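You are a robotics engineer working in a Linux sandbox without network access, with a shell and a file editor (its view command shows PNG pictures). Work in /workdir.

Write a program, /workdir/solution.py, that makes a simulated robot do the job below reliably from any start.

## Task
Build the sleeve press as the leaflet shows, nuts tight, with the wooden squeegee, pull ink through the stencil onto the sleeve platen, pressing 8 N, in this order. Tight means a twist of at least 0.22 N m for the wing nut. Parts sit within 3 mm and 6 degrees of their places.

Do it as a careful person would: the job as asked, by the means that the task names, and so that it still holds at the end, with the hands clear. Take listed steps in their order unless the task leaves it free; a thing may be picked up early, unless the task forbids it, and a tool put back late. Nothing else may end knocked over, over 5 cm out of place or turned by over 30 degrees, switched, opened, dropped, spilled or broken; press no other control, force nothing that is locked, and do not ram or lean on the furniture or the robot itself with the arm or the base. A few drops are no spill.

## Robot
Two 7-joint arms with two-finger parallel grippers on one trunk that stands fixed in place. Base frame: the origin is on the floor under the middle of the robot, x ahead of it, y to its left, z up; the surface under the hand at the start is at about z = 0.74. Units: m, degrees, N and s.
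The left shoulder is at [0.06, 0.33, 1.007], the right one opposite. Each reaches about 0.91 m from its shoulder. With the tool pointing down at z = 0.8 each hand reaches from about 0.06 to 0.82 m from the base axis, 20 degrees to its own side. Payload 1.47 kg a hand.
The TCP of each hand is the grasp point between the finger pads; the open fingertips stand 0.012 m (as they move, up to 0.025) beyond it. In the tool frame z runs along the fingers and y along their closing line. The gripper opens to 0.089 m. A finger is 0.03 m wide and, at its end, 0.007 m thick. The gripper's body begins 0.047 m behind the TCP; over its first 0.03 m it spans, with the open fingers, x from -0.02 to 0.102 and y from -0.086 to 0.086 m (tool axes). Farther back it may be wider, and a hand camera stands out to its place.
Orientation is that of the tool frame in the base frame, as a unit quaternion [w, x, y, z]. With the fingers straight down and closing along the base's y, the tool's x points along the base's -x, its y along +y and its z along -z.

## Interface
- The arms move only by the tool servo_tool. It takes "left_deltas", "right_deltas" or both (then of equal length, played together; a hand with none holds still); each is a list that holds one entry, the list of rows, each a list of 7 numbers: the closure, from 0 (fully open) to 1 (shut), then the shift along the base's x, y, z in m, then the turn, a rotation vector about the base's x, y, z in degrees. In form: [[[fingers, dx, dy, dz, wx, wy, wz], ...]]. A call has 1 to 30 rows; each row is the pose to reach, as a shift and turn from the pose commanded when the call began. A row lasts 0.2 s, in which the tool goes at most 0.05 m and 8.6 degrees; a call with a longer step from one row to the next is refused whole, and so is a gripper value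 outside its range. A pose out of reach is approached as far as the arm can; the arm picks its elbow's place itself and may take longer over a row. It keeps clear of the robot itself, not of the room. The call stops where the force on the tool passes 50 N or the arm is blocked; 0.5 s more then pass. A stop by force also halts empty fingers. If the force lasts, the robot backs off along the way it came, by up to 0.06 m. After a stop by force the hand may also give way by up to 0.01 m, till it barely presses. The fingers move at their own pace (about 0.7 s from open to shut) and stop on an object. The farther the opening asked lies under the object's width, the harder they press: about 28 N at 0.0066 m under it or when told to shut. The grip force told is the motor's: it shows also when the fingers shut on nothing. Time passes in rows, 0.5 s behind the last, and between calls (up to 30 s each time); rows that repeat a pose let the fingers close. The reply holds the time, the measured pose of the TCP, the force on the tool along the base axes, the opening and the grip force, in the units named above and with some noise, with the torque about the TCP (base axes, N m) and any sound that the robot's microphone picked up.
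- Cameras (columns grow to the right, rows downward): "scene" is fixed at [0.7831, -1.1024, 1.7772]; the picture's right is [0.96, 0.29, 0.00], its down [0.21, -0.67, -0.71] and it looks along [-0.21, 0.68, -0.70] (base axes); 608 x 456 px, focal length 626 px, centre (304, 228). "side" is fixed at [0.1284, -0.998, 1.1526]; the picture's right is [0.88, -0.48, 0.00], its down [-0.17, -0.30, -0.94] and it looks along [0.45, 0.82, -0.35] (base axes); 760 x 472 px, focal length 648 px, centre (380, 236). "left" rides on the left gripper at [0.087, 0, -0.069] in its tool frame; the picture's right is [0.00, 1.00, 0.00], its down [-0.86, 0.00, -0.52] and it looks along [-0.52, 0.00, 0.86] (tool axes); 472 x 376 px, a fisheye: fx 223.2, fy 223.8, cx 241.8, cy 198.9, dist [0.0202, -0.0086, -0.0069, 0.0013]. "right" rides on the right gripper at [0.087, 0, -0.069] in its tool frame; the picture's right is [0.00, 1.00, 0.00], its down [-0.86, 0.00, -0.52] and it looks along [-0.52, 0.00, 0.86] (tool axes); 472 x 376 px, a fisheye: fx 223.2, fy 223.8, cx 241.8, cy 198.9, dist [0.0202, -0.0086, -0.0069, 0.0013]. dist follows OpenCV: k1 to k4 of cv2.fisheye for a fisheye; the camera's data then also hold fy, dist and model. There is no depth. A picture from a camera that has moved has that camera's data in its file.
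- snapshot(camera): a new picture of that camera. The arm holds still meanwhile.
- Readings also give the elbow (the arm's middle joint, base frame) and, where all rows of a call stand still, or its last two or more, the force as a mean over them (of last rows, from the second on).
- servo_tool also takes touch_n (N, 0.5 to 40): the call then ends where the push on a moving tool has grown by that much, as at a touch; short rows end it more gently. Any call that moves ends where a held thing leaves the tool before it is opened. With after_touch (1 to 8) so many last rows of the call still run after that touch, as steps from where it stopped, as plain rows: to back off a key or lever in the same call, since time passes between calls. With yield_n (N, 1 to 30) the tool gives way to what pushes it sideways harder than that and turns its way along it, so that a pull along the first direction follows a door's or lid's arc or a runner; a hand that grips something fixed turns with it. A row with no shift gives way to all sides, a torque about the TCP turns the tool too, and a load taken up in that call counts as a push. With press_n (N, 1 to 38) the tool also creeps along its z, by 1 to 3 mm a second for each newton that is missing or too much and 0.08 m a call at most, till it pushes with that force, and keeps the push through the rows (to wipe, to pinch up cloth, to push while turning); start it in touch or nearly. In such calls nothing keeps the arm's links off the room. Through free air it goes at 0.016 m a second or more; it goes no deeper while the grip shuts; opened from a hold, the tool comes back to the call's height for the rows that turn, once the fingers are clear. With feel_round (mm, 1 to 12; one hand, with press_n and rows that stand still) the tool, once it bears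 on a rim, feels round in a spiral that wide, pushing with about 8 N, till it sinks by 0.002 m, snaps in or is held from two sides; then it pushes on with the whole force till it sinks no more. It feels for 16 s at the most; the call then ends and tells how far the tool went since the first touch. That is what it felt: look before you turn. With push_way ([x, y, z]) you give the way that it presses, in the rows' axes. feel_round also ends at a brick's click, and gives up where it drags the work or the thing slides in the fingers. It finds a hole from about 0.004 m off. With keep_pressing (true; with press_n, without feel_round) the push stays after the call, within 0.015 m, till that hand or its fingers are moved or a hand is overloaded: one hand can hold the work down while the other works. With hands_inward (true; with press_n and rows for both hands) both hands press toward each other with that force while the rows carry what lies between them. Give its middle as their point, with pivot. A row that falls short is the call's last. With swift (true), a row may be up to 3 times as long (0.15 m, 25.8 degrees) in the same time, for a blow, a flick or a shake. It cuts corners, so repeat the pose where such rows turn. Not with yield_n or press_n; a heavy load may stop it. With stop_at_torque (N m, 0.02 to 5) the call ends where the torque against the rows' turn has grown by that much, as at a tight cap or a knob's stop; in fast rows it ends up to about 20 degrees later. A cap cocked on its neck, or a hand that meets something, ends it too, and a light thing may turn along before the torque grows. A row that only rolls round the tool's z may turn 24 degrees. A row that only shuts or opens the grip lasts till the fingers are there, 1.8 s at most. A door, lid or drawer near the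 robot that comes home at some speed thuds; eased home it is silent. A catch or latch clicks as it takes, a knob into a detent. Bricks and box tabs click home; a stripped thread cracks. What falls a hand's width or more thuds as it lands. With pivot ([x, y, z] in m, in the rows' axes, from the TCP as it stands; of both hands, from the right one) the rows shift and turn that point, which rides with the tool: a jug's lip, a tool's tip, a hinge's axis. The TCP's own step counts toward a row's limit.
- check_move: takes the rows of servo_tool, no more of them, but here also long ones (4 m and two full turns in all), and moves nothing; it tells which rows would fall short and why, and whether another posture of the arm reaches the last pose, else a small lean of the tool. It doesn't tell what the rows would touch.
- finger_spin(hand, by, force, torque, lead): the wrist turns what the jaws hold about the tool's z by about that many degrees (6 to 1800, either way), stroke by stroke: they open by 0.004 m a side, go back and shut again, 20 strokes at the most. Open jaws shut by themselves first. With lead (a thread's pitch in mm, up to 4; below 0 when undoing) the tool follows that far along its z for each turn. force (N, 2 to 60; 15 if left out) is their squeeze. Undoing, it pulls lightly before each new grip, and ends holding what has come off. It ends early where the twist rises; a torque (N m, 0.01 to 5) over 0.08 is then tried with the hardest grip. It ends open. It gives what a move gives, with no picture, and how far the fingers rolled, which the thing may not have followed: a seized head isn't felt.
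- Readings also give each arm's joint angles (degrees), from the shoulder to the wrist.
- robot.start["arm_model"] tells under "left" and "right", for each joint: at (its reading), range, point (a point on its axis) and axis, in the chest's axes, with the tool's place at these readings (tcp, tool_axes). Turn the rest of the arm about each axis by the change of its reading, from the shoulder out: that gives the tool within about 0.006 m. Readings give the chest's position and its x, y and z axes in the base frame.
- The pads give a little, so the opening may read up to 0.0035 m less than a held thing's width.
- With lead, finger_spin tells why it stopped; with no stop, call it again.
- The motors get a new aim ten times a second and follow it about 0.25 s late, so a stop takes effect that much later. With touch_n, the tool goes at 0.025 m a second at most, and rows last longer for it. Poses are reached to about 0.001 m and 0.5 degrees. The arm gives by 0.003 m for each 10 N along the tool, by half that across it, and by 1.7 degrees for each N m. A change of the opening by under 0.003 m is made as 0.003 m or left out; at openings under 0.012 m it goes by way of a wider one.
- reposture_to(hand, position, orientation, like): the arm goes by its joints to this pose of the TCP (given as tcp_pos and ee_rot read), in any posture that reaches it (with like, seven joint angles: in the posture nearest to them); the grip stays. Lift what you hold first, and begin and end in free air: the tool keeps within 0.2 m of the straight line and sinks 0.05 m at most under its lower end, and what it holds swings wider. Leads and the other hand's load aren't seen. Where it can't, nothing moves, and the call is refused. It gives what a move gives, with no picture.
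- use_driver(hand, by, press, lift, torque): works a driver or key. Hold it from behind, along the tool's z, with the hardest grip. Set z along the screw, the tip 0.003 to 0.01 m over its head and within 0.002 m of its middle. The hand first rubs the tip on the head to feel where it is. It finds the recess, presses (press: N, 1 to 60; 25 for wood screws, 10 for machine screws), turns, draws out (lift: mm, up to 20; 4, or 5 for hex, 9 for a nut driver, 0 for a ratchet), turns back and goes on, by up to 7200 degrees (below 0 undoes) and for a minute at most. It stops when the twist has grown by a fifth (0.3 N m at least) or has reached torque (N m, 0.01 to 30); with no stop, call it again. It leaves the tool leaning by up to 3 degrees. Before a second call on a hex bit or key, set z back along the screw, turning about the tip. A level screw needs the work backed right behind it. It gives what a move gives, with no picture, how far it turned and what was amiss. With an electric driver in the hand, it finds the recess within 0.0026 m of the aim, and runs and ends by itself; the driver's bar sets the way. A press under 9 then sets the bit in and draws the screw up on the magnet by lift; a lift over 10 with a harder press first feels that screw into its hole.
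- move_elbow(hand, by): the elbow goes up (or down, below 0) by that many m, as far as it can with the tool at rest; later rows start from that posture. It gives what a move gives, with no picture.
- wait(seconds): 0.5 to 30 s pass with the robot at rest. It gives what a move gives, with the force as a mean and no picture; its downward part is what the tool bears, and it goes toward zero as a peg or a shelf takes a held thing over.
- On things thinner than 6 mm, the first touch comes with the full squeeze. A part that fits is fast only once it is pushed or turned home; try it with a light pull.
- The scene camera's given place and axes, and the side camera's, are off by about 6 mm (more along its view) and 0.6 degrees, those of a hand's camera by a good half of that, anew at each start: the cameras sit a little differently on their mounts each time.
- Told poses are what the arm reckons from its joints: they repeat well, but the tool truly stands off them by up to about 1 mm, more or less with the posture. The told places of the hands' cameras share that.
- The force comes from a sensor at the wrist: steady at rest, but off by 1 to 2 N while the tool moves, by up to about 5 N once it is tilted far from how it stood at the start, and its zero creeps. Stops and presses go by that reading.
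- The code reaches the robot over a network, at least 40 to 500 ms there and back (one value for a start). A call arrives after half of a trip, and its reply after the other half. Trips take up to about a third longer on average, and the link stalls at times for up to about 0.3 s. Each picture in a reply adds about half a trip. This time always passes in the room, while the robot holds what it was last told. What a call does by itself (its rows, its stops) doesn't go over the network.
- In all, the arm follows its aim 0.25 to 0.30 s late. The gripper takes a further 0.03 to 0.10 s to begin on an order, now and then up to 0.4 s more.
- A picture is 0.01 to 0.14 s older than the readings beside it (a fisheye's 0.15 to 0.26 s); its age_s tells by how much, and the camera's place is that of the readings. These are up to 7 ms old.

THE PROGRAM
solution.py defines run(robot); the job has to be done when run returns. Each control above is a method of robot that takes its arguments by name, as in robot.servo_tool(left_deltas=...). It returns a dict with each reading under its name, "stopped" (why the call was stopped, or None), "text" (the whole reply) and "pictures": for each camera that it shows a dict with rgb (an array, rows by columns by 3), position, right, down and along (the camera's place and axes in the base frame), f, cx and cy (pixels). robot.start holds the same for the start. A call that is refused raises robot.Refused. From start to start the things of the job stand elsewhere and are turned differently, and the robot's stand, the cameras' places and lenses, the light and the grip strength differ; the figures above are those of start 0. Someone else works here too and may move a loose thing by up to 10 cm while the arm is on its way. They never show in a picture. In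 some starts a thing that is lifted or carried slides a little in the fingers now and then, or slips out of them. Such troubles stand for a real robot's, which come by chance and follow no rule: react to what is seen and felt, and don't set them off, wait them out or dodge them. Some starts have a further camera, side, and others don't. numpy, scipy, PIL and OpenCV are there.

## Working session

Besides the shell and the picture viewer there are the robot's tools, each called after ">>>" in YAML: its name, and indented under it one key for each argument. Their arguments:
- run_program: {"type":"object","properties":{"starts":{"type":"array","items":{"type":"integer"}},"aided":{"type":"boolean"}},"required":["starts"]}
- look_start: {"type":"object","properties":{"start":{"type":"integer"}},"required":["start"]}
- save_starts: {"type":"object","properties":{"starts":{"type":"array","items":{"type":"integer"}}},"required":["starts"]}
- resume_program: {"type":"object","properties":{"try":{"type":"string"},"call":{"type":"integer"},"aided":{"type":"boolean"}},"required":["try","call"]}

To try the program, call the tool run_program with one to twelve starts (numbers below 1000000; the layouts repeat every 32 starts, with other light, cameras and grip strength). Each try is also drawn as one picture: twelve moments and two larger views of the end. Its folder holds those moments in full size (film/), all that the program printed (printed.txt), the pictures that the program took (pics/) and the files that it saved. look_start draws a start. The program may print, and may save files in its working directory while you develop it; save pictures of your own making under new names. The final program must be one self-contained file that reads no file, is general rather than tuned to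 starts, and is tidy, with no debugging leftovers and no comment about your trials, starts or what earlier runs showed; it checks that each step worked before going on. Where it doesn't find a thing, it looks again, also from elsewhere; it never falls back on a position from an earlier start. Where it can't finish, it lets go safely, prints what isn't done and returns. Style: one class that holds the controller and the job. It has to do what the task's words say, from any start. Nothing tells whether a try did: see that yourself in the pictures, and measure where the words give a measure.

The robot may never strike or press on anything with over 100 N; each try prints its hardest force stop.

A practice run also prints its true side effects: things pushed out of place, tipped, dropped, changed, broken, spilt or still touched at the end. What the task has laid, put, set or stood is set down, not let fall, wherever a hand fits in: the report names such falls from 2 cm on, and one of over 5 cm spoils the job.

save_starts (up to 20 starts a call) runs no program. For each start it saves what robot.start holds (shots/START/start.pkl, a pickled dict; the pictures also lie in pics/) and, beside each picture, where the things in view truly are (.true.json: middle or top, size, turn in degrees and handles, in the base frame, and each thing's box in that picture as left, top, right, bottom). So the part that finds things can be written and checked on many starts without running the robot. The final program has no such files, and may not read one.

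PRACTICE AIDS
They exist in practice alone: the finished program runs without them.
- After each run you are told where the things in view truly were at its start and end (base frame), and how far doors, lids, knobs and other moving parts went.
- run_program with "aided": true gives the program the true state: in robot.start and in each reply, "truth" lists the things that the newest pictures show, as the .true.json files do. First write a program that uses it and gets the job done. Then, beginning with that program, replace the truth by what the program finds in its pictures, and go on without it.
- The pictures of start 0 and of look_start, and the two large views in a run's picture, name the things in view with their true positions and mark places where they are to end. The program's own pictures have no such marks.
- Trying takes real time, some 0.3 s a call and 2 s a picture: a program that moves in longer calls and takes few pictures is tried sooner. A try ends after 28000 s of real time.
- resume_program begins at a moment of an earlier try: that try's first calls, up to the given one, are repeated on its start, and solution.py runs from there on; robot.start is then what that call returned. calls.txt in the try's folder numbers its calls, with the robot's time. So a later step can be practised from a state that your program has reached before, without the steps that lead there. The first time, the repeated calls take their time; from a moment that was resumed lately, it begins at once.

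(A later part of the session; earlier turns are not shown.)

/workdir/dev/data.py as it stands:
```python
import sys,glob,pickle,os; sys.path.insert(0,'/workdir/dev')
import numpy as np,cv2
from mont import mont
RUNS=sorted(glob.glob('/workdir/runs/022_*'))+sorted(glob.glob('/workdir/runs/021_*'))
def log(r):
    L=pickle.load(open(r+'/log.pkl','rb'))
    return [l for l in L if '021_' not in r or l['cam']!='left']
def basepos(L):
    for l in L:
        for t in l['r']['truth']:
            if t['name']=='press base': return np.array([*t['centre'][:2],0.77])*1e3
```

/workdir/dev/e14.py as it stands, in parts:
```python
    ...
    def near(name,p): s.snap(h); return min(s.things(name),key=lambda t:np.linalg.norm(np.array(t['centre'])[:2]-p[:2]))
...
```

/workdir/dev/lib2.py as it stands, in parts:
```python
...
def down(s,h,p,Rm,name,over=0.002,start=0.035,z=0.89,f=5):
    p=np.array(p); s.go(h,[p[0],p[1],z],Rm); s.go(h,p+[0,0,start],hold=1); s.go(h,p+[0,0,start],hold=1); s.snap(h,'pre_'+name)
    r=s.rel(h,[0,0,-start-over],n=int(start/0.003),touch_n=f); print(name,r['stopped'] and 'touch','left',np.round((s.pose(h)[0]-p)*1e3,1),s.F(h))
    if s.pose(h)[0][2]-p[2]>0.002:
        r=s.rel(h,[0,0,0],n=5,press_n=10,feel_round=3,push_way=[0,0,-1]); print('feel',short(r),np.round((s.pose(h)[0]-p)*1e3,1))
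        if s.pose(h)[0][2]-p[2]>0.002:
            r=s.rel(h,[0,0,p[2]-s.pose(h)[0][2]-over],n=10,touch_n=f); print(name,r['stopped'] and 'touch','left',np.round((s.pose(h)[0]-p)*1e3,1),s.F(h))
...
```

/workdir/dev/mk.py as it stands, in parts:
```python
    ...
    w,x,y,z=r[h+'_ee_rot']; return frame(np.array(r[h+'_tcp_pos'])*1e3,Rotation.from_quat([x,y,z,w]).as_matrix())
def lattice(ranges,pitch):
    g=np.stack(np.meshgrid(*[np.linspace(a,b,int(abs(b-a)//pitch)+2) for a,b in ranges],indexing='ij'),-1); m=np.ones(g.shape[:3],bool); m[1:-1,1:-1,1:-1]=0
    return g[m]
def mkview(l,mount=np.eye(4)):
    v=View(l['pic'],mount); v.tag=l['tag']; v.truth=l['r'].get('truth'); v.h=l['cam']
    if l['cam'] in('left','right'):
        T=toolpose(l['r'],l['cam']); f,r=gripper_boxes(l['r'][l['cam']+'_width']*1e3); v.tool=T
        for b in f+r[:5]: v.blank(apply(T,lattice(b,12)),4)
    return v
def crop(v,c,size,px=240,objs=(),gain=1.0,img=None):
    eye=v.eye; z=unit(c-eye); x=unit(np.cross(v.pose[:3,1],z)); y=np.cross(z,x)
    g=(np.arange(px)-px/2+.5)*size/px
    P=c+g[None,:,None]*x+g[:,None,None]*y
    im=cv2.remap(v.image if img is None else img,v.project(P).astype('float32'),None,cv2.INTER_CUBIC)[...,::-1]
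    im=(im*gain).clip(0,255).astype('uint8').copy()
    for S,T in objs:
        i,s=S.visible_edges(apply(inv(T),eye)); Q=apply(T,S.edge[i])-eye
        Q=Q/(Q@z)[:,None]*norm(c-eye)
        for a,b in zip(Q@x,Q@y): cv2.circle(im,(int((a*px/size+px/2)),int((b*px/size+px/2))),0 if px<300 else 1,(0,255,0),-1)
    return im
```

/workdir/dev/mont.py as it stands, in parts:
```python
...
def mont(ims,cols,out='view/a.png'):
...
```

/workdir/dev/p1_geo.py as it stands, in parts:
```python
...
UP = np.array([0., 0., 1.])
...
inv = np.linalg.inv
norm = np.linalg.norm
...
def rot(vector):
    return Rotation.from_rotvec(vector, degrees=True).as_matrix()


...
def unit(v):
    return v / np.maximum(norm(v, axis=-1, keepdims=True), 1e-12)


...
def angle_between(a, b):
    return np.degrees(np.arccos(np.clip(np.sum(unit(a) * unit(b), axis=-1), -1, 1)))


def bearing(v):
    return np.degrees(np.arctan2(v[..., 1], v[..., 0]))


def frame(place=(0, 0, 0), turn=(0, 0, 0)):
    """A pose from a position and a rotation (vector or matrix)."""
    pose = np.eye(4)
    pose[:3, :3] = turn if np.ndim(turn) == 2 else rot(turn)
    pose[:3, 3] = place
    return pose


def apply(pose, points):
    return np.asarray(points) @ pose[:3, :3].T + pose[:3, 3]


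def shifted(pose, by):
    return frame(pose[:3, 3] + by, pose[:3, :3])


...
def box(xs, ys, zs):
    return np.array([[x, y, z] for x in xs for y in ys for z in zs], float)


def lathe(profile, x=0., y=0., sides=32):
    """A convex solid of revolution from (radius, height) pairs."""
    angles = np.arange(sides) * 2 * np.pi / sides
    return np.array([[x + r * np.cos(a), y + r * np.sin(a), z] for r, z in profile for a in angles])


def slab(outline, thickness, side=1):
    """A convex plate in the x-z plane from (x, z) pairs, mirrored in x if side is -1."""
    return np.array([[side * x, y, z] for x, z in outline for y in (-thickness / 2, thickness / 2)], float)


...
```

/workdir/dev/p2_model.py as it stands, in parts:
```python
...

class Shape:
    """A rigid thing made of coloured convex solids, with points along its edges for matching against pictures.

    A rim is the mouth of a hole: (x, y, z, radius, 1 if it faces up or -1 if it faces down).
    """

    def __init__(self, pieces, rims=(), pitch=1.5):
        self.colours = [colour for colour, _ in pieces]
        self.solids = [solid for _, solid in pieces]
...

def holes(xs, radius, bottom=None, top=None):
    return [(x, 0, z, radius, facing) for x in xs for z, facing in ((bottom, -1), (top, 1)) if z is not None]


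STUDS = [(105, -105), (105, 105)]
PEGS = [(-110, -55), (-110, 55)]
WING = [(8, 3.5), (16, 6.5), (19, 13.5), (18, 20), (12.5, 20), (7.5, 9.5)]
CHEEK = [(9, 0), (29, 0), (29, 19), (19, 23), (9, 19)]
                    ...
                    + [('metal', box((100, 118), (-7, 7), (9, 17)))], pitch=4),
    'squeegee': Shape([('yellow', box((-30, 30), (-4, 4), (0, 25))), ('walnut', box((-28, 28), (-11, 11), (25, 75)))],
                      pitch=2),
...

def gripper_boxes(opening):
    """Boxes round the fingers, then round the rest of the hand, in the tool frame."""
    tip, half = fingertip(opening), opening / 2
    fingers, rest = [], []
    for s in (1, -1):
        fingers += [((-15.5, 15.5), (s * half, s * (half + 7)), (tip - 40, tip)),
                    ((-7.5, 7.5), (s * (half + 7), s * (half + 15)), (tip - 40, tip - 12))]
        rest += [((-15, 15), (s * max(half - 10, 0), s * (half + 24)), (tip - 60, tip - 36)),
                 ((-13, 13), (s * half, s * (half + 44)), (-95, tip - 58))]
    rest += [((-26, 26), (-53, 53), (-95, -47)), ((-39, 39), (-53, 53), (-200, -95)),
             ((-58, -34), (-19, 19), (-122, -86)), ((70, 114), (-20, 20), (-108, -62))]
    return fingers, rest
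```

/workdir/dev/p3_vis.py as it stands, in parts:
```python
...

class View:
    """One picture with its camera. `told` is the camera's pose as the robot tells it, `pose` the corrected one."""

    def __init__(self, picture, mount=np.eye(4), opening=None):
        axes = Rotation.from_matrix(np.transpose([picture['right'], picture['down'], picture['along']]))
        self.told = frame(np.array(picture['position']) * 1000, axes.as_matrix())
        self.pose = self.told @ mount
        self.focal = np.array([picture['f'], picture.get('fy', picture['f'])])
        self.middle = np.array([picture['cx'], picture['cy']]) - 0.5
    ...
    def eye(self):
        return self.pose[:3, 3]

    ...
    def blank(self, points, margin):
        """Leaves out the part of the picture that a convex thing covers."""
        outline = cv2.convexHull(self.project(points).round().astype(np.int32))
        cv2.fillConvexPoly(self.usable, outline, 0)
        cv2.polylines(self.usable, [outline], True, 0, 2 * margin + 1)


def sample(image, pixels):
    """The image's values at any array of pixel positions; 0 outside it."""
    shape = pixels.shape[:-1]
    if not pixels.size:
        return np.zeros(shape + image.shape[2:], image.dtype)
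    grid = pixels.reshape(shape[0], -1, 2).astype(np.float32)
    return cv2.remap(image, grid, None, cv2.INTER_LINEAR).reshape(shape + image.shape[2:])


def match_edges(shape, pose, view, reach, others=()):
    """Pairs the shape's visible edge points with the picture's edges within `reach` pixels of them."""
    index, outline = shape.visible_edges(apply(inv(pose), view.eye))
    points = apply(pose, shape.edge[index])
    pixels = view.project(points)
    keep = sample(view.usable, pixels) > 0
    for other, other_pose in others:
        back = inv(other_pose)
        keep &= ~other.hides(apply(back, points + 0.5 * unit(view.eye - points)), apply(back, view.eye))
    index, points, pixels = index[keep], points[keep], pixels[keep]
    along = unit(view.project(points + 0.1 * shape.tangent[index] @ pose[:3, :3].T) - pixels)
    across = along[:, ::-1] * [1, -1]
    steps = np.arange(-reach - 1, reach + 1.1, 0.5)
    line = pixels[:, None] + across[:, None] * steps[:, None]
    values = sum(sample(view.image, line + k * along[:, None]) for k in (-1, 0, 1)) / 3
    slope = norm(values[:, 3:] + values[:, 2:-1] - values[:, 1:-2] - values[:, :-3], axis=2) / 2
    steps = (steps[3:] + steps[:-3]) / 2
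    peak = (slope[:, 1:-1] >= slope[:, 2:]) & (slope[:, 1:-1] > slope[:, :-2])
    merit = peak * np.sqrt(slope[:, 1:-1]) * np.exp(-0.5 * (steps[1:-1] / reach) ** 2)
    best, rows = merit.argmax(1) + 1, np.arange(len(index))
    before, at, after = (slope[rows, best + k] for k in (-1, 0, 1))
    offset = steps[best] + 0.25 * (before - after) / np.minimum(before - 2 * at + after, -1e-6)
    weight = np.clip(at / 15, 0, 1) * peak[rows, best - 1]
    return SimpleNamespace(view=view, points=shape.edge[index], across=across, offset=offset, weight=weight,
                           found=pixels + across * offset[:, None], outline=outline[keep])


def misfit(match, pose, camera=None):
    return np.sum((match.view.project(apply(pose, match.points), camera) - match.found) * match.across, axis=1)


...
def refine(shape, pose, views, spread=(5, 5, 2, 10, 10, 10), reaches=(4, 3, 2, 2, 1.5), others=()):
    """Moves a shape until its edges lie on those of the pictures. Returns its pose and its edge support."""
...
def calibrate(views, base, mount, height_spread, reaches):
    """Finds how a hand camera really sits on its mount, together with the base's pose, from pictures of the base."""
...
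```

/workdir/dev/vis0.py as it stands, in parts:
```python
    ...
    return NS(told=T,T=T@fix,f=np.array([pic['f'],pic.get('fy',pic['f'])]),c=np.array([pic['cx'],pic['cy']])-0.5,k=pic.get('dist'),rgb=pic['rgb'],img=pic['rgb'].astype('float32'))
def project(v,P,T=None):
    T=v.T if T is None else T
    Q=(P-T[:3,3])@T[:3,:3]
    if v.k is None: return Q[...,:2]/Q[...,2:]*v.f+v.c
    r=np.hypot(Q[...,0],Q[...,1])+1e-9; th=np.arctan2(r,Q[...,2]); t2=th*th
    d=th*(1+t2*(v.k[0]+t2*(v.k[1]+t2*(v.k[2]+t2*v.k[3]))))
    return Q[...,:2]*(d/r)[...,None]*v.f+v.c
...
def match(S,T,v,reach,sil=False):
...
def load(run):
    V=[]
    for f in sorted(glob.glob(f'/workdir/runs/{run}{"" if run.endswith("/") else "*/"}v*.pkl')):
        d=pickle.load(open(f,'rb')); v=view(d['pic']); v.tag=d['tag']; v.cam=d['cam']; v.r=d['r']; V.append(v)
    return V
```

```bash
cd /workdir/dev
python - <<'E'
import re
s=open('p2_model.py').read()
a=s.index('class Shape:'); b=s.index('def holes(')
s=s[:a]+'''def make_shape(pieces, rims=(), pitch=1.5):
    """A rigid thing made of coloured convex solids, with points along its edges for matching against pictures.

    A rim is the mouth of a hole: (x, y, z, radius, 1 if it faces up or -1 if it faces down).
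    """
    colours, solids = zip(*pieces)
    faces, edges = [], []
    for solid in solids:
        hull = ConvexHull(solid)
        faces.append(np.unique(hull.equations.round(5), axis=0))
        for i, (corners, neighbours) in enumerate(zip(hull.simplices, hull.neighbors)):
            for k, j in enumerate(neighbours):
                first, second = hull.equations[i, :3], hull.equations[j, :3]
                if j > i and first @ second < 0.9999:
                    a, b = solid[np.delete(corners, k)]
                    count = max(1, round(norm(b - a) / pitch))
                    edges += [[a + (b - a) * (n + 0.5) / count, unit(b - a), first, second] for n in range(count)]
    creases = len(edges)
    for x, y, z, radius, facing in rims:
        for a in np.linspace(0, 2 * np.pi, 20, endpoint=False):
            edges.append([[x + radius * np.cos(a), y + radius * np.sin(a), z], [-np.sin(a), np.cos(a), 0],
                          facing * UP, facing * UP])
    edge, tangent, first, second = np.array(edges).transpose(1, 0, 2)
    sharp = np.sum(first * second, axis=1) < 0.8
    sharp[creases:] = True
    points = np.vstack(solids)
    centre = (points.min(0) + points.max(0)) / 2
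    return SimpleNamespace(colours=colours, solids=solids, points=points, centre=centre, faces=faces, edge=edge,
                           radius=norm(points - centre, axis=1).max(), tangent=tangent, first=first, second=second,
                           sharp=sharp)


def hides(shape, points, eye):
    """Which of the points the shape hides from the eye; all in its own frame."""
    hidden = np.zeros(len(points), bool)
    for faces in shape.faces:
        height = points @ faces[:, :3].T + faces[:, 3]
        rate = (eye - points) @ faces[:, :3].T
        crossing = -height / np.where(abs(rate) < 1e-9, 1e-9, rate)
        hidden |= np.where(rate < 0, crossing, 0).max(1).clip(0) < np.where(rate >= 0, crossing, 1).min(1)
    return hidden


def visible_edges(shape, eye):
    """The shape's edge points that are seen from the eye, and which of them lie on an outline."""
    first = np.sum(shape.first * (eye - shape.edge), axis=1)
    second = np.sum(shape.second * (eye - shape.edge), axis=1)
    outline = first * second < 0
    index = np.flatnonzero(outline | (shape.sharp & (first > 0) & (second > 0)))
    index = index[~hides(shape, shape.edge[index] + 0.25 * unit(shape.first[index] + shape.second[index]), eye)]
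    return index, outline[index]


'''+s[b:]
s=s.replace('Shape([','make_shape([').replace("('walnut', box((-28, 28)","('redwood', box((-28, 28)")
a=s.index("BASE = "); b=s.index("def gripper_boxes")
s=s[:a]+'''BASE = make_shape([('walnut', box((-130, 130), (-140, 140), (-18, 0)))]
                  + [('metal', lathe([(4, 0), (4, 42), (3, 44)], x, y, 16)) for x, y in STUDS]
                  + [('metal', lathe([(4, 0), (4, 19), (2, 26)], x, 0, 16)) for x in (-45, 35)]
                  + [('metal', lathe([(3.75, 0), (3.75, 6), (1.5, 12)], x, y, 16)) for x, y in PEGS], pitch=4)
BOARD = make_shape([('board', box((-165, 165), (-450, 450), (TABLE_LEVEL, BOARD_LEVEL)))]
                   + [('pine', box((40 + s * 6, 40 + s * 20), (175, 245), (BOARD_LEVEL, 1))) for s in (1, -1)]
                   + [('pine', box((x - 9, x + 9), (275, 435), (BOARD_LEVEL, -10))) for x in (-55, 125)]
                   + [('pine', lathe([(r, BOARD_LEVEL), (r, top)], x, y, 12))
                      for x, y in POSTS for r, top in ((7, -9), (3.5, 1))], pitch=20)
SHAPES = {
    'spacer': make_shape([('black', lathe([(10, 0), (10, 18)]))], holes([0], 4.5, 0, 18)),
    'rail': make_shape([('redwood', box((-125, 125), (-19, 19), (0, 12)))]
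                       + [('metal', lathe([(2.5, 12), (2.5, 19), (1.5, 21)], x, 0, 8)) for x in (-20, 20)],
                       holes([-105, 105], 5, 0, 12), pitch=3),
    'washer': make_shape([('metal', lathe([(12, 0), (12, 3)]))], holes([0], 4.5, 0, 3)),
    'nut': make_shape([('metal', lathe([(8, 0), (8, 10)], sides=24))] + [('metal', slab(WING, 3, s)) for s in (1, -1)],
                      holes([0], 4, 0, 10), pitch=1.2),
    'fork': make_shape([('yellow', box((-29, 29), (-8, 8), (0, 4)))]
                       + [('yellow', slab(CHEEK, 16, s)) for s in (1, -1)], holes([-20, 20], 3.5, 0)),
    'riser': make_shape([('pine', box((-58, 58), (-18, 18), (0, 17)))], holes([-40, 40], 5, 0, 17), pitch=2.5),
    'platen': make_shape([('black', box((-75, 75), (-28, 28), (9, 12))), ('pine', box((-75, 75), (-28, 28), (0, 9)))],
                         holes([-40, 40], 5, 0), pitch=3),
    'pad': make_shape([('blue', lathe([(15, 0), (15, 30)])),
                       ('metal', lathe([(3, 30), (3, 38), (1.2, 43)], sides=12))], holes([0], 4, 0)),
    'screen': make_shape([('metal', box((-100, 100), (s * 57, s * 75), (0, 18))) for s in (1, -1)]
                         + [('metal', box((s * 82, s * 100), (-75, 75), (0, 18))) for s in (1, -1)]
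                         + [('metal', box((100, 118), (-7, 7), (9, 17)))], pitch=4),
    'squeegee': make_shape([('redwood', box((-28, 28), (-11, 11), (25, 75))),
                            ('yellow', box((-30, 30), (-4, 4), (0, 25)))], pitch=2),
}

# The ways in which each part can rest: (tilt about its x, roll about its z, the turn after which it looks the same).
RESTS = {
    'spacer': [(0, 0, 0), (90, 0, 180)],
    'rail': [(0, 0, 180)],
    'washer': [(0, 0, 0)],
    'nut': [(0, 0, 180), (90, 0, 360), (92, 18, 360), (92, -18, 360), (119, 0, 360), (180, 0, 180)],
    'fork': [(0, 0, 180), (90, 0, 360)],
    'riser': [(0, 0, 180), (90, 0, 180)],
    'platen': [(0, 0, 180)],
    'pad': [(0, 0, 0), (90, 0, 360)],
    'screen': [(0, 0, 360)],
    'squeegee': [(0, 0, 180), (90, 0, 360)],
}

# Each material's log brightness and two log tints relative to the board's, then their spreads.
COLOURS = {
    'board': ((-0.03, 0, 0), (0.16, 0.018, 0.011)),
    'table': ((-0.17, -0.27, -0.11), (0.3, 0.028, 0.022)),
    'walnut': ((-0.55, 0.02, 0.09), (0.17, 0.045, 0.016)),
    'redwood': ((-0.46, 0.16, 0.125), (0.19, 0.06, 0.025)),
    'pine': ((-0.2, 0.19, 0), (0.22, 0.04, 0.02)),
    'black': ((-0.95, -0.24, 0.03), (0.22, 0.06, 0.02)),
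    'metal': ((0, -0.2, 0.02), (0.28, 0.06, 0.017)),
    'blue': ((-0.35, -0.84, -0.11), (0.3, 0.13, 0.06)),
    'yellow': ((-0.25, 0.7, -0.36), (0.32, 0.2, 0.13)),
}
TINTS = np.array([[1 / 3, 1 / 3, 1 / 3], [0.55, 0.28, -0.83], [0.83, -1.38, 0.55]], np.float32)


'''+s[b:]
s=s.replace("STUDS = [","TABLE_LEVEL, BOARD_LEVEL = -30, -18\nPOSTS = [(60, -365), (60, -421)]\nSTUDS = [")
open('p2_model.py','w').write(s)

s=open('p3_vis.py').read()
a=s.index('class View:'); b=s.index('def sample(')
s=s[:a]+'''def make_view(picture, mount=np.eye(4)):
    """One picture with its camera. `told` is the camera's pose as the robot tells it, `pose` the corrected one."""
    axes = Rotation.from_matrix(np.transpose([picture['right'], picture['down'], picture['along']]))
    told = frame(np.array(picture['position']) * 1000, axes.as_matrix())
    view = SimpleNamespace(told=told, pose=told @ mount, image=np.asarray(picture['rgb'], np.float32),
                           focal=np.array([picture['f'], picture.get('fy', picture['f'])]), fisheye=picture.get('dist'),
                           middle=np.array([picture['cx'], picture['cy']]) - 0.5, chances=None)
    view.usable = np.zeros(view.image.shape[:2], np.uint8)
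    view.usable[3:-3, 3:-3] = 1
    if view.fisheye is not None:
        rows, columns = np.indices(view.usable.shape)
        view.usable[np.hypot(columns - view.middle[0], rows - view.middle[1]) > 1.05 * view.focal[0]] = 0
    return view


def project(view, points, pose=None):
    pose = view.pose if pose is None else pose
    ray = (points - pose[:3, 3]) @ pose[:3, :3]
    if view.fisheye is None:
        return ray[..., :2] / np.maximum(ray[..., 2:], 1) * view.focal + view.middle
    across = np.hypot(ray[..., 0], ray[..., 1]) + 1e-9
    angle = np.arctan2(across, ray[..., 2]).clip(0, 1.5)
    bent = angle * np.polyval([*view.fisheye[::-1], 1], angle ** 2)
    return ray[..., :2] * (bent / across)[..., None] * view.focal + view.middle


def paint(canvas, pixels, value, margin=0):
    """Fills the convex hull of the pixel positions."""
    outline = cv2.convexHull((pixels * 8).round().astype(np.int32))
    cv2.fillConvexPoly(canvas, outline, value, shift=3)
    if margin:
        cv2.polylines(canvas, [outline], True, value, 2 * margin + 1, shift=3)


'''+s[b:]
s=s.replace('shape.visible_edges(apply(inv(pose), view.eye))','visible_edges(shape, apply(inv(pose), eye))').replace('view.eye','eye').replace('    index, outline = visible_edges','    eye = view.pose[:3, 3]\n    index, outline = visible_edges')
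s=s.replace('match.view.project(','project(match.view, ').replace('view.project(','project(view, ').replace('other.hides(','hides(other, ')
open('p3_vis.py','w').write(s)
s=open('mk.py').read()
s=s.replace("v=View(","v=make_view(").replace("v.blank(apply(T,lattice(b,12)),4)","paint(v.usable,project(v,apply(T,lattice(b,12))),0,4)").replace("eye=v.eye","eye=v.pose[:3,3]").replace("v.project(","project(v,").replace("S.visible_edges(","visible_edges(S,")
a=s.index('def lattice'); b=s.index('def mkview'); s=s[:a]+s[b:]
open('mk.py','w').write(s)
s=open('p1_geo.py').read()
s=s.replace('''def lathe(''','''def lattice(ranges, pitch):
    """Points all over the surface of a box."""
    axes = [np.linspace(a, b, int(abs(b - a) // pitch) + 2) for a, b in ranges]
    grid = np.stack(np.meshgrid(*axes, indexing='ij'), axis=-1)
    surface = np.ones(grid.shape[:3], bool)
    surface[1:-1, 1:-1, 1:-1] = False
    return grid[surface]


def lathe(''')
open('p1_geo.py','w').write(s)
E
cat >> p3_vis.py <<'E'


def plane_grid(centre, half, pitch):
    """A square grid of points on a level plane; rows run along y and columns along x."""
    steps = np.arange(-half, half + 1) * pitch
    return centre + np.stack([*np.meshgrid(steps, steps), np.zeros((len(steps),) * 2)], axis=-1)


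def colour_features(view):
    return np.log(cv2.GaussianBlur(view.image, (0, 0), 0.8) + 8) @ TINTS.T


def find_base(views, level):
    """A rough pose of the press: a dark square on a long, light board that is redder than the table."""
    pitch, centre = 4, np.array([520., 0, level])
    grid = plane_grid(centre, 200, pitch)
    x, y = (plane_grid(np.zeros(3), 130, pitch)[..., k] for k in (0, 1))
    best = -np.inf, None
    layers = []
    for view in views:
        pixels = project(view, grid)
        seen = sample(view.usable, pixels).astype(np.float32)
        features = sample(colour_features(view), pixels)
        for weights in ([1, 0, -4], [0, 0, 4]):
            value = features @ np.float32(weights)
            around = cv2.GaussianBlur(value * seen, (0, 0), 5) / (cv2.GaussianBlur(seen, (0, 0), 5) + 1e-6)
            layers.append(seen * np.clip(value - around, -0.15, 0.15))
    for yaw in range(-30, 31, 3):
        u, v, _ = np.moveaxis(np.stack([x, y, 0 * x], axis=-1) @ rot([0, 0, yaw]), -1, 0)
        out_of_base = np.maximum(abs(u) - 130, abs(v) - 140)
        out_of_board = np.maximum(abs(u) - 165, abs(v) - 450)
        templates = [np.sign(d) * (abs(d) < 16) for d in (out_of_base, -out_of_board)]
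        score = sum(cv2.matchTemplate(sum(layers[k::2]), templates[k].astype(np.float32), cv2.TM_CCORR) * weight
                    for k, weight in enumerate((1, 0.4)))
        _, top, _, (column, row) = cv2.minMaxLoc(score)
        if top > best[0]:
            best = top, frame(grid[row + 130, column + 130], [0, 0, yaw])
    return best[1]


def colour_chances(view, base):
    """For each material, how likely each pixel is to show it. The board and the base serve as the white balance."""
    if view.chances is None:
        features = colour_features(view)
        ground = np.zeros(view.usable.shape, np.uint8)
        paint(ground, project(view, apply(base, lattice([(-165, 165), (-450, 450), [BOARD_LEVEL] * 2], 30))), 1)
        paint(ground, project(view, apply(base, lattice([(-130, 130), (-140, 140), (0, 0)], 30))), 2)
        ground = (ground * view.usable)[::4, ::4]
        excess = features[::4, ::4] - np.float32(COLOURS['walnut'][0]) * (ground == 2)[..., None]
        light = usual = np.median(excess[ground > 0] if ground.any() else excess[40], axis=0)
        for _ in range(3):
            trust = np.float32((ground > 0) * np.exp(-0.5 * np.square((excess - light) / [0.3, 0.05, 0.05]).sum(2)))
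            light = ((cv2.GaussianBlur(excess * trust[..., None], (0, 0), 8) + 0.01 * usual)
                     / (cv2.GaussianBlur(trust, (0, 0), 8) + 0.01)[..., None])
        features -= cv2.resize(light, features.shape[1::-1])
        odds = {name: (1 + np.square((features - mean) / spread).sum(2) / 6) ** -4.5 / spread.prod()
                for name, (mean, spread) in zip(COLOURS, np.float32(list(COLOURS.values())))}
        total = sum(odds.values()) + 0.1
        view.chances = {name: value / total for name, value in odds.items()}
    return view.chances


def evidence(view, base, colour, others):
    """Per pixel: from 1 where the colour is seen to -1 where it isn't; 0 where it may belong to something else."""
    telling = view.usable.copy()
    alike = {colour, 'walnut'} if colour == 'redwood' else {colour}
    for shape, pose in others:
        for solid, own in zip(shape.solids, shape.colours):
            if own in alike:
                between = np.vstack([solid + (solid[:, None] - solid) * u for u in (0.25, 0.5)]).reshape(-1, 3)
                paint(telling, project(view, apply(pose, between if len(solid) == 8 else solid)), 0, 2)
    if colour in ('metal', 'black'):
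        over_table = np.zeros_like(telling)
        paint(over_table, project(view, apply(base, lattice([(-190, 400), (-700, 700), [TABLE_LEVEL] * 2], 30))), 1)
        telling &= over_table
    return (2 * colour_chances(view, base)[colour] - 1) * telling


def silhouettes(shape, pose, eye, centre, half, pitch):
    """For each of the shape's colours, where it shows when cast from the eye onto a plane_grid."""
    names = list(dict.fromkeys(shape.colours))
    canvas = np.zeros((2 * half + 1,) * 2, np.uint8)
    solids = [apply(pose, solid) - eye for solid in shape.solids]
    for k in np.argsort([-norm(solid.mean(0)) for solid in solids]):
        cast = eye[:2] + solids[k][:, :2] * (centre[2] - eye[2]) / solids[k][:, 2:]
        paint(canvas, (cast - centre[:2]) / pitch + half, names.index(shape.colours[k]) + 1)
    return {name: np.float32(canvas == k + 1) for k, name in enumerate(names)}


def sharpness(view, point):
    """A weight for what a view tells about a place: little from afar, nothing from low down."""
    ray = view.pose[:3, 3] - point
    return (unit(ray)[..., 2] > 0.45) * unit(ray)[..., 2] * (100 / norm(ray, axis=-1)) ** 2


def overlap(shape, pose, views, maps):
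    """How well the shape's silhouettes agree with the colours in the pictures, from 0 to 1."""
    centre, pitch = apply(pose, shape.centre), max(0.7, shape.radius / 60)
    half = int(1.6 * shape.radius / pitch) + 8
    shared = joint = whole = 1e-6
    for view, seen in zip(views, maps):
        pixels, weight = project(view, plane_grid(centre, half, pitch)), sharpness(view, centre)
        masks = silhouettes(shape, pose, view.pose[:3, 3], centre, half, pitch)
        body = sum(masks.values())
        fringe = cv2.dilate(body, np.ones((17, 17))) - body
        for colour, mask in masks.items():
            values = sample(seen[colour], pixels)
            shared += weight * np.sum(mask * values.clip(0))
            joint += weight * np.sum(mask * abs(values) + fringe * values.clip(0) * (colour == shape.colours[0]))
            whole += weight * mask.sum()
    return shared / max(joint, 0.25 * whole)


def guesses(name, views, maps, foot, reach):
    """Resting poses of a part within `reach` of a point on the ground that best explain the colours seen there."""
    shape, found = SHAPES[name], []
    pitch = max(1., shape.radius / 35)
    half, slack = int(1.5 * shape.radius / pitch) + 3, int(reach / pitch)
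    centre = foot + UP * min(shape.centre[2], 12)
    grid = plane_grid(centre, half + slack, pitch)
    patches = [{colour: sample(image, project(view, grid)) for colour, image in seen.items()}
               for view, seen in zip(views, maps)]
    for tilt, roll, period in RESTS[name]:
        scored = []
        for yaw in np.arange(0, period or 1, 15 if shape.radius < 40 else 6):
            pose = frame(foot, rot([0, 0, yaw]) @ rot([tilt, 0, 0]) @ rot([0, 0, roll]))
            pose = shifted(pose, [*(foot - apply(pose, shape.centre))[:2], foot[2] - apply(pose, shape.points)[:, 2].min()])
            score = 0
            for view, patch in zip(views, patches):
                for colour, mask in silhouettes(shape, pose, view.pose[:3, 3], centre, half, pitch).items():
                    score = score + sharpness(view, centre) * cv2.matchTemplate(patch[colour], mask, cv2.TM_CCORR)
            _, top, _, place = cv2.minMaxLoc(np.float32(score))
            scored.append((top, shifted(pose, [*(np.array(place) - slack) * pitch, 0])))
        peaks = [entry for k, entry in enumerate(scored)
                 if entry[0] >= max(scored[k - 1][0], scored[(k + 1) % len(scored)][0])]
        found += sorted(peaks, key=lambda entry: -entry[0])[:2]
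    return found


def levels_at(place, name):
    """The heights in the press frame of the surfaces that a part at this place may rest on."""
    x, y = np.abs(place[:2])
    if name == 'screen':
        return [-10]
    if name == 'washer' and min(norm(place[:2] - post) for post in POSTS) < 15:
        return [-9]
    return [level for level, there in ((0, x < 135 and y < 145),
                                       (BOARD_LEVEL, (x > 120 or y > 130) and x < 180 and y < 465),
                                       (TABLE_LEVEL, x > 155 or y > 440)) if there]


def locate(name, views, base, others, near=None, reach=0):
    """Looks for a part, everywhere or within `reach` of a place. Returns what might be it, the likeliest first."""
    shape, found = SHAPES[name], []
    maps = [{colour: evidence(view, base, colour, others) for colour in set(shape.colours)} for view in views]
    pitch, blur = 3, {'rail': 4, 'riser': 5, 'platen': 7, 'screen': 25}.get(name, 2)
    grid = plane_grid(apply(base, UP * (BOARD_LEVEL + min(shape.centre[2] + 2, 20))) + UP * 30 * (name == 'squeegee'),
                      190, pitch)
    weights = [sharpness(view, grid) * sample(view.usable, project(view, grid)) for view in views]
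    heat = sum(w * sample(seen[shape.colours[0]], project(view, grid)).clip(0)
               for w, view, seen in zip(weights, views, maps)) / (sum(weights) + 0.02)
    x, y, _ = np.moveaxis(apply(inv(base), grid), -1, 0)
    allowed = (x > -205) & (x < (260 if name == 'rail' else 195)) & (abs(y) < 560)
    if near is not None:
        allowed &= norm(grid[..., :2] - near[:2], axis=-1) < reach
    heat = cv2.GaussianBlur(np.float32(heat * allowed), (0, 0), blur)
    heat -= cv2.GaussianBlur(heat, (0, 0), 3 * blur) * (name != 'screen')
    first = heat.max()
    for _ in range(2 if near is not None or shape.radius > 35 else 6):
        _, top, _, (column, row) = cv2.minMaxLoc(heat)
        if top < max(0.03, 0.25 * first):
            break
        cv2.circle(heat, (column, row), int(1.2 * shape.radius / pitch), 0, -1)
        place = apply(inv(base), grid[row, column])
        rank = np.argsort([-w[row, column] for w in weights])[:3]
        rank = [k for k in rank if weights[k][row, column] > 0]
        chosen, seen = [views[k] for k in rank], [maps[k] for k in rank]
        options = [guess for level in levels_at(place, name) if rank
                   for guess in guesses(name, chosen, seen, apply(base, [*place[:2], level]), 8 + 0.8 * shape.radius)]
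        options.sort(key=lambda guess: -guess[0])
        fits = []
        for score, pose in options[:6]:
            if score > 0.6 * options[0][0]:
                pose, support = refine(shape, pose, chosen, (5, 5, 4, 10, 10, 10), (6, 4, 3, 2, 2, 1.5), others)
                agreement = overlap(shape, pose, chosen, seen)
                fits.append(SimpleNamespace(name=name, pose=pose, merit=agreement + support, agreement=agreement,
                                            support=support))
        found += sorted(fits, key=lambda fit: -fit.merit)[:1]
    return sorted(found, key=lambda fit: -fit.merit)
E
cat > t16.py <<'E'
from mk import *
CAL=pickle.load(open('cal.pkl','rb'))
import time
for r in RUNS[:12]:
    L=log(r); V=[mkview(l) for l in L if l['tag']=='over']; t=time.time()
    o=[]
    for VV in (V,V[:1],V[1:2],V[2:]):
        B=find_base(VV,770); o.append(((B[:2,3]-basepos(L)[:2]).round().tolist(),round(bearing(B[:3,0]))))
    print(r[-3:],o,round(time.time()-t,1))
E
python t16.py
```

```text
201 [([-5.0, -4.0], 0), ([-5.0, -4.0], 0), ([3.0, 0.0], 0), ([-9.0, -20.0], 0)] 0.8
208 [([-9.0, 2.0], 0), ([-1.0, 6.0], 0), ([-9.0, 2.0], 0), ([-9.0, -18.0], 0)] 0.7
218 [([1.0, 2.0], 0), ([-3.0, 6.0], 0), ([-3.0, -6.0], 0), ([13.0, 6.0], 0)] 0.7
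223 [([5.0, 0.0], 0), ([5.0, 8.0], 0), ([1.0, -4.0], 0), ([13.0, -8.0], 0)] 0.7
229 [([-7.0, -8.0], -3), ([-3.0, 0.0], 0), ([-3.0, -12.0], 0), ([-19.0, -8.0], 0)] 0.7
235 [([5.0, 0.0], 0), ([-3.0, 4.0], 0), ([5.0, -4.0], 0), ([17.0, -28.0], 0)] 0.7
238 [([5.0, 2.0], 0), ([1.0, 6.0], 0), ([5.0, -10.0], 0), ([1.0, -42.0], 0)] 0.7
243 [([-1.0, -6.0], 0), ([3.0, 2.0], 0), ([-1.0, -14.0], 0), ([-9.0, -2.0], 0)] 0.7
247 [([-3.0, -16.0], -3), ([1.0, 16.0], 0), ([5.0, -12.0], 0), ([-19.0, -20.0], 0)] 0.7
251 [([3.0, 6.0], 3), ([3.0, 10.0], 0), ([3.0, -6.0], 3), ([23.0, 10.0], 0)] 0.7
280 [([1.0, -2.0], 0), ([1.0, 6.0], 0), ([1.0, -14.0], 0), ([1.0, -2.0], 0)] 0.7
285 [([3.0, -8.0], 0), ([3.0, 4.0], 0), ([-5.0, -12.0], 0), ([7.0, -8.0], 0)] 0.7
```

```bash
cd /workdir/dev; cat > t17.py <<'E'
from mk import *
CAL=pickle.load(open('cal.pkl','rb'))
import time
for r in RUNS:
    L=log(r); o=[]
    for h in('right','left'):
        if (r,h) not in CAL: continue
        V=[mkview(l) for l in L if l['tag'] in('survey','spin') and l['cam']==h]
        B=find_base(V[-4:],770); e=(B[:2,3]-basepos(L)[:2]).round().tolist()
        m,B,s=calibrate(V,B,np.eye(4),3,(14,12,10,8,5,4,3,2))
        o.append((e,(B[:3,3]-CAL[(r,h)][1][:3,3]).round(1).tolist(),round(float(s),2)))
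    print(r[-3:],o)
E
python t17.py
cat > t18.py <<'E'
from mk import *
CAL=pickle.load(open('cal.pkl','rb')); REF=pickle.load(open('ref.pkl','rb'))
import time
COUNT=dict(screen=1,rail=1,platen=1,squeegee=1,riser=1,pad=2,fork=1,spacer=2,washer=2,nut=2)
for r in RUNS[int(sys.argv[1]):int(sys.argv[2])]:
    L=log(r); V=[mkview(l,CAL[(r,l['cam'])][0]) for l in L if l['tag'] in('survey','spin')]; B=CAL[(r,'right')][1]
    others=[(BASE,B),(BOARD,B)]; o=[]; t0=time.time()
    TR=[t for l in L if l['tag'] in('survey','spin') for t in l['r']['truth']]
    for k,n in COUNT.items():
        F=locate(k,V,B,others)
        for i,f in enumerate(F[:n+1]):
            c=apply(f.pose,SHAPES[k].centre); t=min([t for t in TR if t['name'].endswith(k)],key=lambda t:norm(c-np.array(t['centre'])*1e3))
            d=norm(c-np.array(t['centre'])*1e3); ti=angle_between(f.pose[:3,2],UP)
            o.append(('' if i<n else '~')+'%s %.2f+%.2f'%(k[:4],f.agreement,f.support)+(' **d%.0f t%.0f/%d'%(d,ti,t['tilt']) if (i<n and (d>3 or abs(ti-t['tilt'])>10)) else ''))
            if i<n: others.append((SHAPES[k],f.pose))
        if len(F)<n: o.append('**MISSING '+k)
    print(r[-3:],round(time.time()-t0),', '.join(o))
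E
(python t18.py 0 6 > /tmp/a.txt &  python t18.py 6 12 > /tmp/b.txt; wait); cat /tmp/a.txt /tmp/b.txt
```

```text
201 [([3.0, 0.0], [-0.0, -0.0, 0.9], 0.69), ([-1.0, 0.0], [-0.0, 0.0, -1.3], 0.68)]
208 [([-1.0, 2.0], [-0.0, 0.0, -0.3], 0.74), ([-1.0, -2.0], [0.0, 0.0, -1.6], 0.76)]
218 [([1.0, -2.0], [-0.0, 0.0, -0.1], 0.73), ([-3.0, -2.0], [0.0, -0.0, 0.1], 0.77)]
223 [([1.0, 0.0], [0.0, -0.0, -1.0], 0.78), ([1.0, 0.0], [-0.0, 0.0, -0.5], 0.69)]
229 [([1.0, 0.0], [0.0, 0.0, -2.1], 0.7), ([1.0, 0.0], [0.0, -0.0, 1.3], 0.69)]
235 [([1.0, 0.0], [-0.0, -0.0, -0.2], 0.73), ([1.0, 0.0], [-0.0, -0.0, 0.8], 0.72)]
238 [([1.0, -2.0], [0.0, -0.0, -0.4], 0.77), ([1.0, -2.0], [0.0, -0.0, -0.3], 0.68)]
243 [([3.0, -2.0], [-0.0, 0.0, 1.3], 0.69), ([-1.0, 2.0], [0.0, 0.0, 0.8], 0.65)]
247 [([1.0, 0.0], [0.0, -0.0, -2.6], 0.79), ([1.0, 0.0], [-0.0, 0.0, -1.2], 0.78)]
251 [([3.0, -2.0], [-0.0, 0.0, -1.2], 0.7), ([3.0, -2.0], [-0.0, -0.0, -1.3], 0.77)]
280 [([1.0, -2.0], [0.0, 0.0, 2.6], 0.65), ([1.0, 2.0], [-0.0, 0.0, 0.7], 0.7)]
285 [([-1.0, 0.0], [0.0, -0.0, -0.6], 0.74), ([-1.0, 0.0], [-0.0, 0.0, -0.7], 0.63)]
100 [([-1.0, 0.0], [0.0, 0.0, -2.2], 0.74)]
113 [([-1.0, 2.0], [-0.0, -0.0, 0.2], 0.74)]
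124 [([-1.0, -2.0], [0.0, 0.0, -2.0], 0.74)]
130 [([3.0, 0.0], [-0.0, 0.0, -1.5], 0.79)]
201 13 scre 0.83+0.61, rail 0.85+0.73 **d3 t1/0, ~rail 0.86+0.71, plat 0.95+0.75, ~plat 0.94+0.71, sque 0.81+0.65, ~sque 0.79+0.64, rise 0.98+0.74, ~rise 0.90+0.72, pad 0.91+0.76 **d3 t90/90, pad 0.87+0.66, fork 0.88+0.63 **d2 t79/90, ~fork 0.91+0.57, spac 0.79+0.88, spac 0.78+0.78, wash 0.88+0.52, wash 0.46+0.41 **d208 t20/0, ~wash 0.48+0.36, nut 0.82+0.66, nut 0.68+0.65, ~nut 0.59+0.31
208 14 scre 0.80+0.63, rail 0.88+0.82, ~rail 0.86+0.74, plat 0.94+0.81, ~plat 0.95+0.67, sque 0.86+0.60, ~sque 0.81+0.44, rise 0.94+0.76, ~rise 0.94+0.76, pad 0.93+0.86 **d4 t90/90, pad 0.93+0.86, fork 0.88+0.69 **d3 t77/90, ~fork 0.88+0.67, spac 0.85+0.93, spac 0.85+0.93, ~spac 0.84+0.93, wash 0.88+0.71, wash 0.55+0.40 **d256 t10/0, ~wash 0.55+0.35, nut 0.86+0.61, nut 0.56+0.39 **d499 t78/90, ~nut 0.47+0.38
218 12 scre 0.79+0.69, ~scre 0.63+0.35, rail 0.86+0.71 **d4 t20/0, ~rail 0.91+0.66, plat 0.95+0.79, ~plat 0.94+0.77, sque 0.89+0.76, rise 0.93+0.80, ~rise 0.96+0.74, pad 0.90+0.90, pad 0.92+0.88, fork 0.93+0.74, ~fork 0.93+0.70, spac 0.93+0.98 **d12 t3/0, spac 0.90+0.86 **d12 t2/0, wash 0.88+0.49, wash 0.54+0.43 **d94 t8/0, ~wash 0.54+0.43, nut 0.83+0.66, nut 0.86+0.60, ~nut 0.58+0.36
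223 12 scre 0.82+0.63, ~scre 0.48+0.27, rail 0.89+0.89, ~rail 0.90+0.74, plat 0.96+0.81, ~plat 0.96+0.81, sque 0.90+0.75, ~sque 0.90+0.74, rise 0.95+0.83, pad 0.92+0.87, pad 0.91+0.85, fork 0.95+0.68, ~fork 0.90+0.66, spac 0.88+0.94, spac 0.87+0.93, ~spac 0.79+0.93, wash 0.85+0.79, wash 0.84+0.77, ~wash 0.49+0.55, nut 0.79+0.70, nut 0.82+0.60, ~nut 0.61+0.38
229 12 scre 0.80+0.63, rail 0.90+0.90, ~rail 0.89+0.81, plat 0.95+0.83, ~plat 0.95+0.81, sque 0.88+0.55, rise 0.94+0.64, ~rise 0.98+0.58, pad 0.95+0.90, pad 0.93+0.85, fork 0.87+0.58, ~fork 0.58+0.52, spac 0.83+0.94, spac 0.83+0.94, ~spac 0.84+0.92, wash 0.87+0.65, wash 0.88+0.54, ~wash 0.51+0.51, nut 0.86+0.75, nut 0.86+0.69, ~nut 0.84+0.65
235 12 scre 0.81+0.59, ~scre 0.58+0.27, rail 0.91+0.91, ~rail 0.39+0.26, plat 0.95+0.84, ~plat 0.94+0.68, sque 0.87+0.66, ~sque 0.91+0.61, rise 0.93+0.74, ~rise 0.86+0.62, pad 0.95+0.89, pad 0.94+0.88, fork 0.94+0.68, ~fork 0.89+0.65, spac 0.90+0.79, spac 0.62+0.74 **d5 t4/90, wash 0.86+0.58, wash 0.57+0.39 **d608 t12/0, ~wash 0.45+0.41, nut 0.88+0.64 **d3 t101/90, nut 0.87+0.64 **d3 t100/90, ~nut 0.83+0.66
238 13 scre 0.82+0.59, ~scre 0.53+0.31, rail 0.89+0.91, ~rail 0.88+0.72, plat 0.95+0.79, ~plat 0.94+0.74, sque 0.80+0.55, ~sque 0.78+0.38, rise 0.98+0.64, ~rise 0.84+0.59, pad 0.93+0.88, pad 0.90+0.83, fork 0.88+0.57 **d2 t79/90, ~fork 0.81+0.62, spac 0.82+0.92, spac 0.82+0.91, ~spac 0.82+0.91, wash 0.84+0.49 **d3 t6/0, wash 0.60+0.39 **d304 t14/0, ~wash 0.60+0.39, nut 0.87+0.65, nut 0.57+0.39 **d477 t172/89, ~nut 0.53+0.40
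243 11 scre 0.83+0.55, ~scre 0.50+0.44, rail 0.85+0.74, plat 0.94+0.66, sque 0.76+0.43 **d5 t1/0, rise 0.93+0.67, ~rise 0.95+0.63, pad 0.93+0.85, pad 0.93+0.84, ~pad 0.92+0.80, fork 0.87+0.57 **d2 t80/90, ~fork 0.87+0.57, spac 0.81+0.87, spac 0.82+0.85, ~spac 0.79+0.86, wash 0.87+0.57, wash 0.87+0.57, ~wash 0.87+0.56, nut 0.85+0.81 **d4 t135/138, nut 0.67+0.37 **d15 t120/76, ~nut 0.58+0.30
247 13 scre 0.84+0.64, ~scre 0.62+0.38, rail 0.80+0.77, ~rail 0.00+0.12, plat 0.95+0.81, ~plat 0.95+0.78, sque 0.91+0.86 **d6 t1/0, ~sque 0.92+0.86, rise 0.91+0.77, ~rise 0.91+0.77, pad 0.94+0.91, pad 0.96+0.85, ~pad 0.94+0.87, fork 0.90+0.71, ~fork 0.90+0.71, spac 0.75+0.89, **MISSING spacer, wash 0.55+0.36 **d625 t16/0, wash 0.55+0.36 **d625 t16/0, ~wash 0.45+0.41, nut 0.49+0.43 **d597 t91/90, nut 0.44+0.42 **d556 t78/90, ~nut 0.51+0.36
251 12 scre 0.80+0.62, ~scre 0.68+0.31, rail 0.86+0.79, ~rail 0.83+0.74, plat 0.95+0.72, ~plat 0.95+0.64, sque 0.82+0.64, ~sque 0.82+0.63, rise 0.97+0.70, ~rise 0.85+0.65, pad 0.93+0.80, pad 0.92+0.73, fork 0.91+0.87, ~fork 0.91+0.87, spac 0.77+0.86, spac 0.77+0.68 **d3 t122/90, ~spac 0.77+0.68, wash 0.54+0.38 **d55 t3/0, wash 0.54+0.38 **d55 t3/0, ~wash 0.45+0.29, nut 0.82+0.70, nut 0.83+0.62, ~nut 0.63+0.32
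280 12 scre 0.78+0.52, rail 0.88+0.83, ~rail 0.90+0.60, plat 0.95+0.62, ~plat 0.94+0.60, sque 0.82+0.69, ~sque 0.87+0.51, rise 0.96+0.76, ~rise 0.96+0.71, pad 0.92+0.78, pad 0.92+0.77, fork 0.90+0.78, ~fork 0.90+0.77, spac 0.88+0.98 **d3 t1/0, spac 0.87+0.76, wash 0.89+0.77, wash 0.89+0.77, ~wash 0.86+0.61, nut 0.88+0.67, nut 0.77+0.55, ~nut 0.77+0.55
285 12 scre 0.85+0.58, ~scre 0.50+0.39, rail 0.80+0.75, plat 0.96+0.84, ~plat 0.96+0.84, sque 0.84+0.75, ~sque 0.84+0.70, rise 0.98+0.63, pad 0.93+0.79, pad 0.93+0.68, fork 0.88+0.51 **d1 t80/90, ~fork 0.88+0.51, spac 0.87+0.99, spac 0.82+0.93, wash 0.86+0.70, wash 0.85+0.55, ~wash 0.60+0.56, nut 0.79+0.79 **d6 t84/77, nut 0.82+0.56 **d3 t81/90, ~nut 0.60+0.42
```

```bash
cd /workdir/dev; cat > t19.py <<'E'
from mk import *
CAL=pickle.load(open('cal.pkl','rb')); REF=pickle.load(open('ref.pkl','rb'))
ims=[]
for r in [RUNS[1],RUNS[8],RUNS[9]]:
    L=log(r); V=[mkview(l,CAL[(r,l['cam'])][0]) for l in L if l['tag'] in('survey','spin')]; B=CAL[(r,'right')][1]
    others=[(BASE,B),(BOARD,B)]+[(SHAPES[k],T) for (rr,h,tag),(k,T,s,t) in REF.items() if rr==r and k in('screen','platen')]
    grid=plane_grid(apply(B,UP*-10),290,2)[:,170:-170]
    W=[sharpness(v,grid)*sample(v.usable,project(v,grid)) for v in V]
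    ims.append((sum(w[...,None]*sample(v.image,project(v,grid)) for w,v in zip(W,V))/(sum(W)+1e-3)[...,None])[...,::-1].clip(0,255).astype('uint8'))
    for c in('metal','black'):
        heat=sum(w*sample(evidence(v,B,c,others),project(v,grid)).clip(0) for w,v in zip(W,V))/(sum(W)+.02)
        ims.append((heat*255).astype('uint8'))
mont(ims,9)
E
python t19.py
```

```text
(no output)
```

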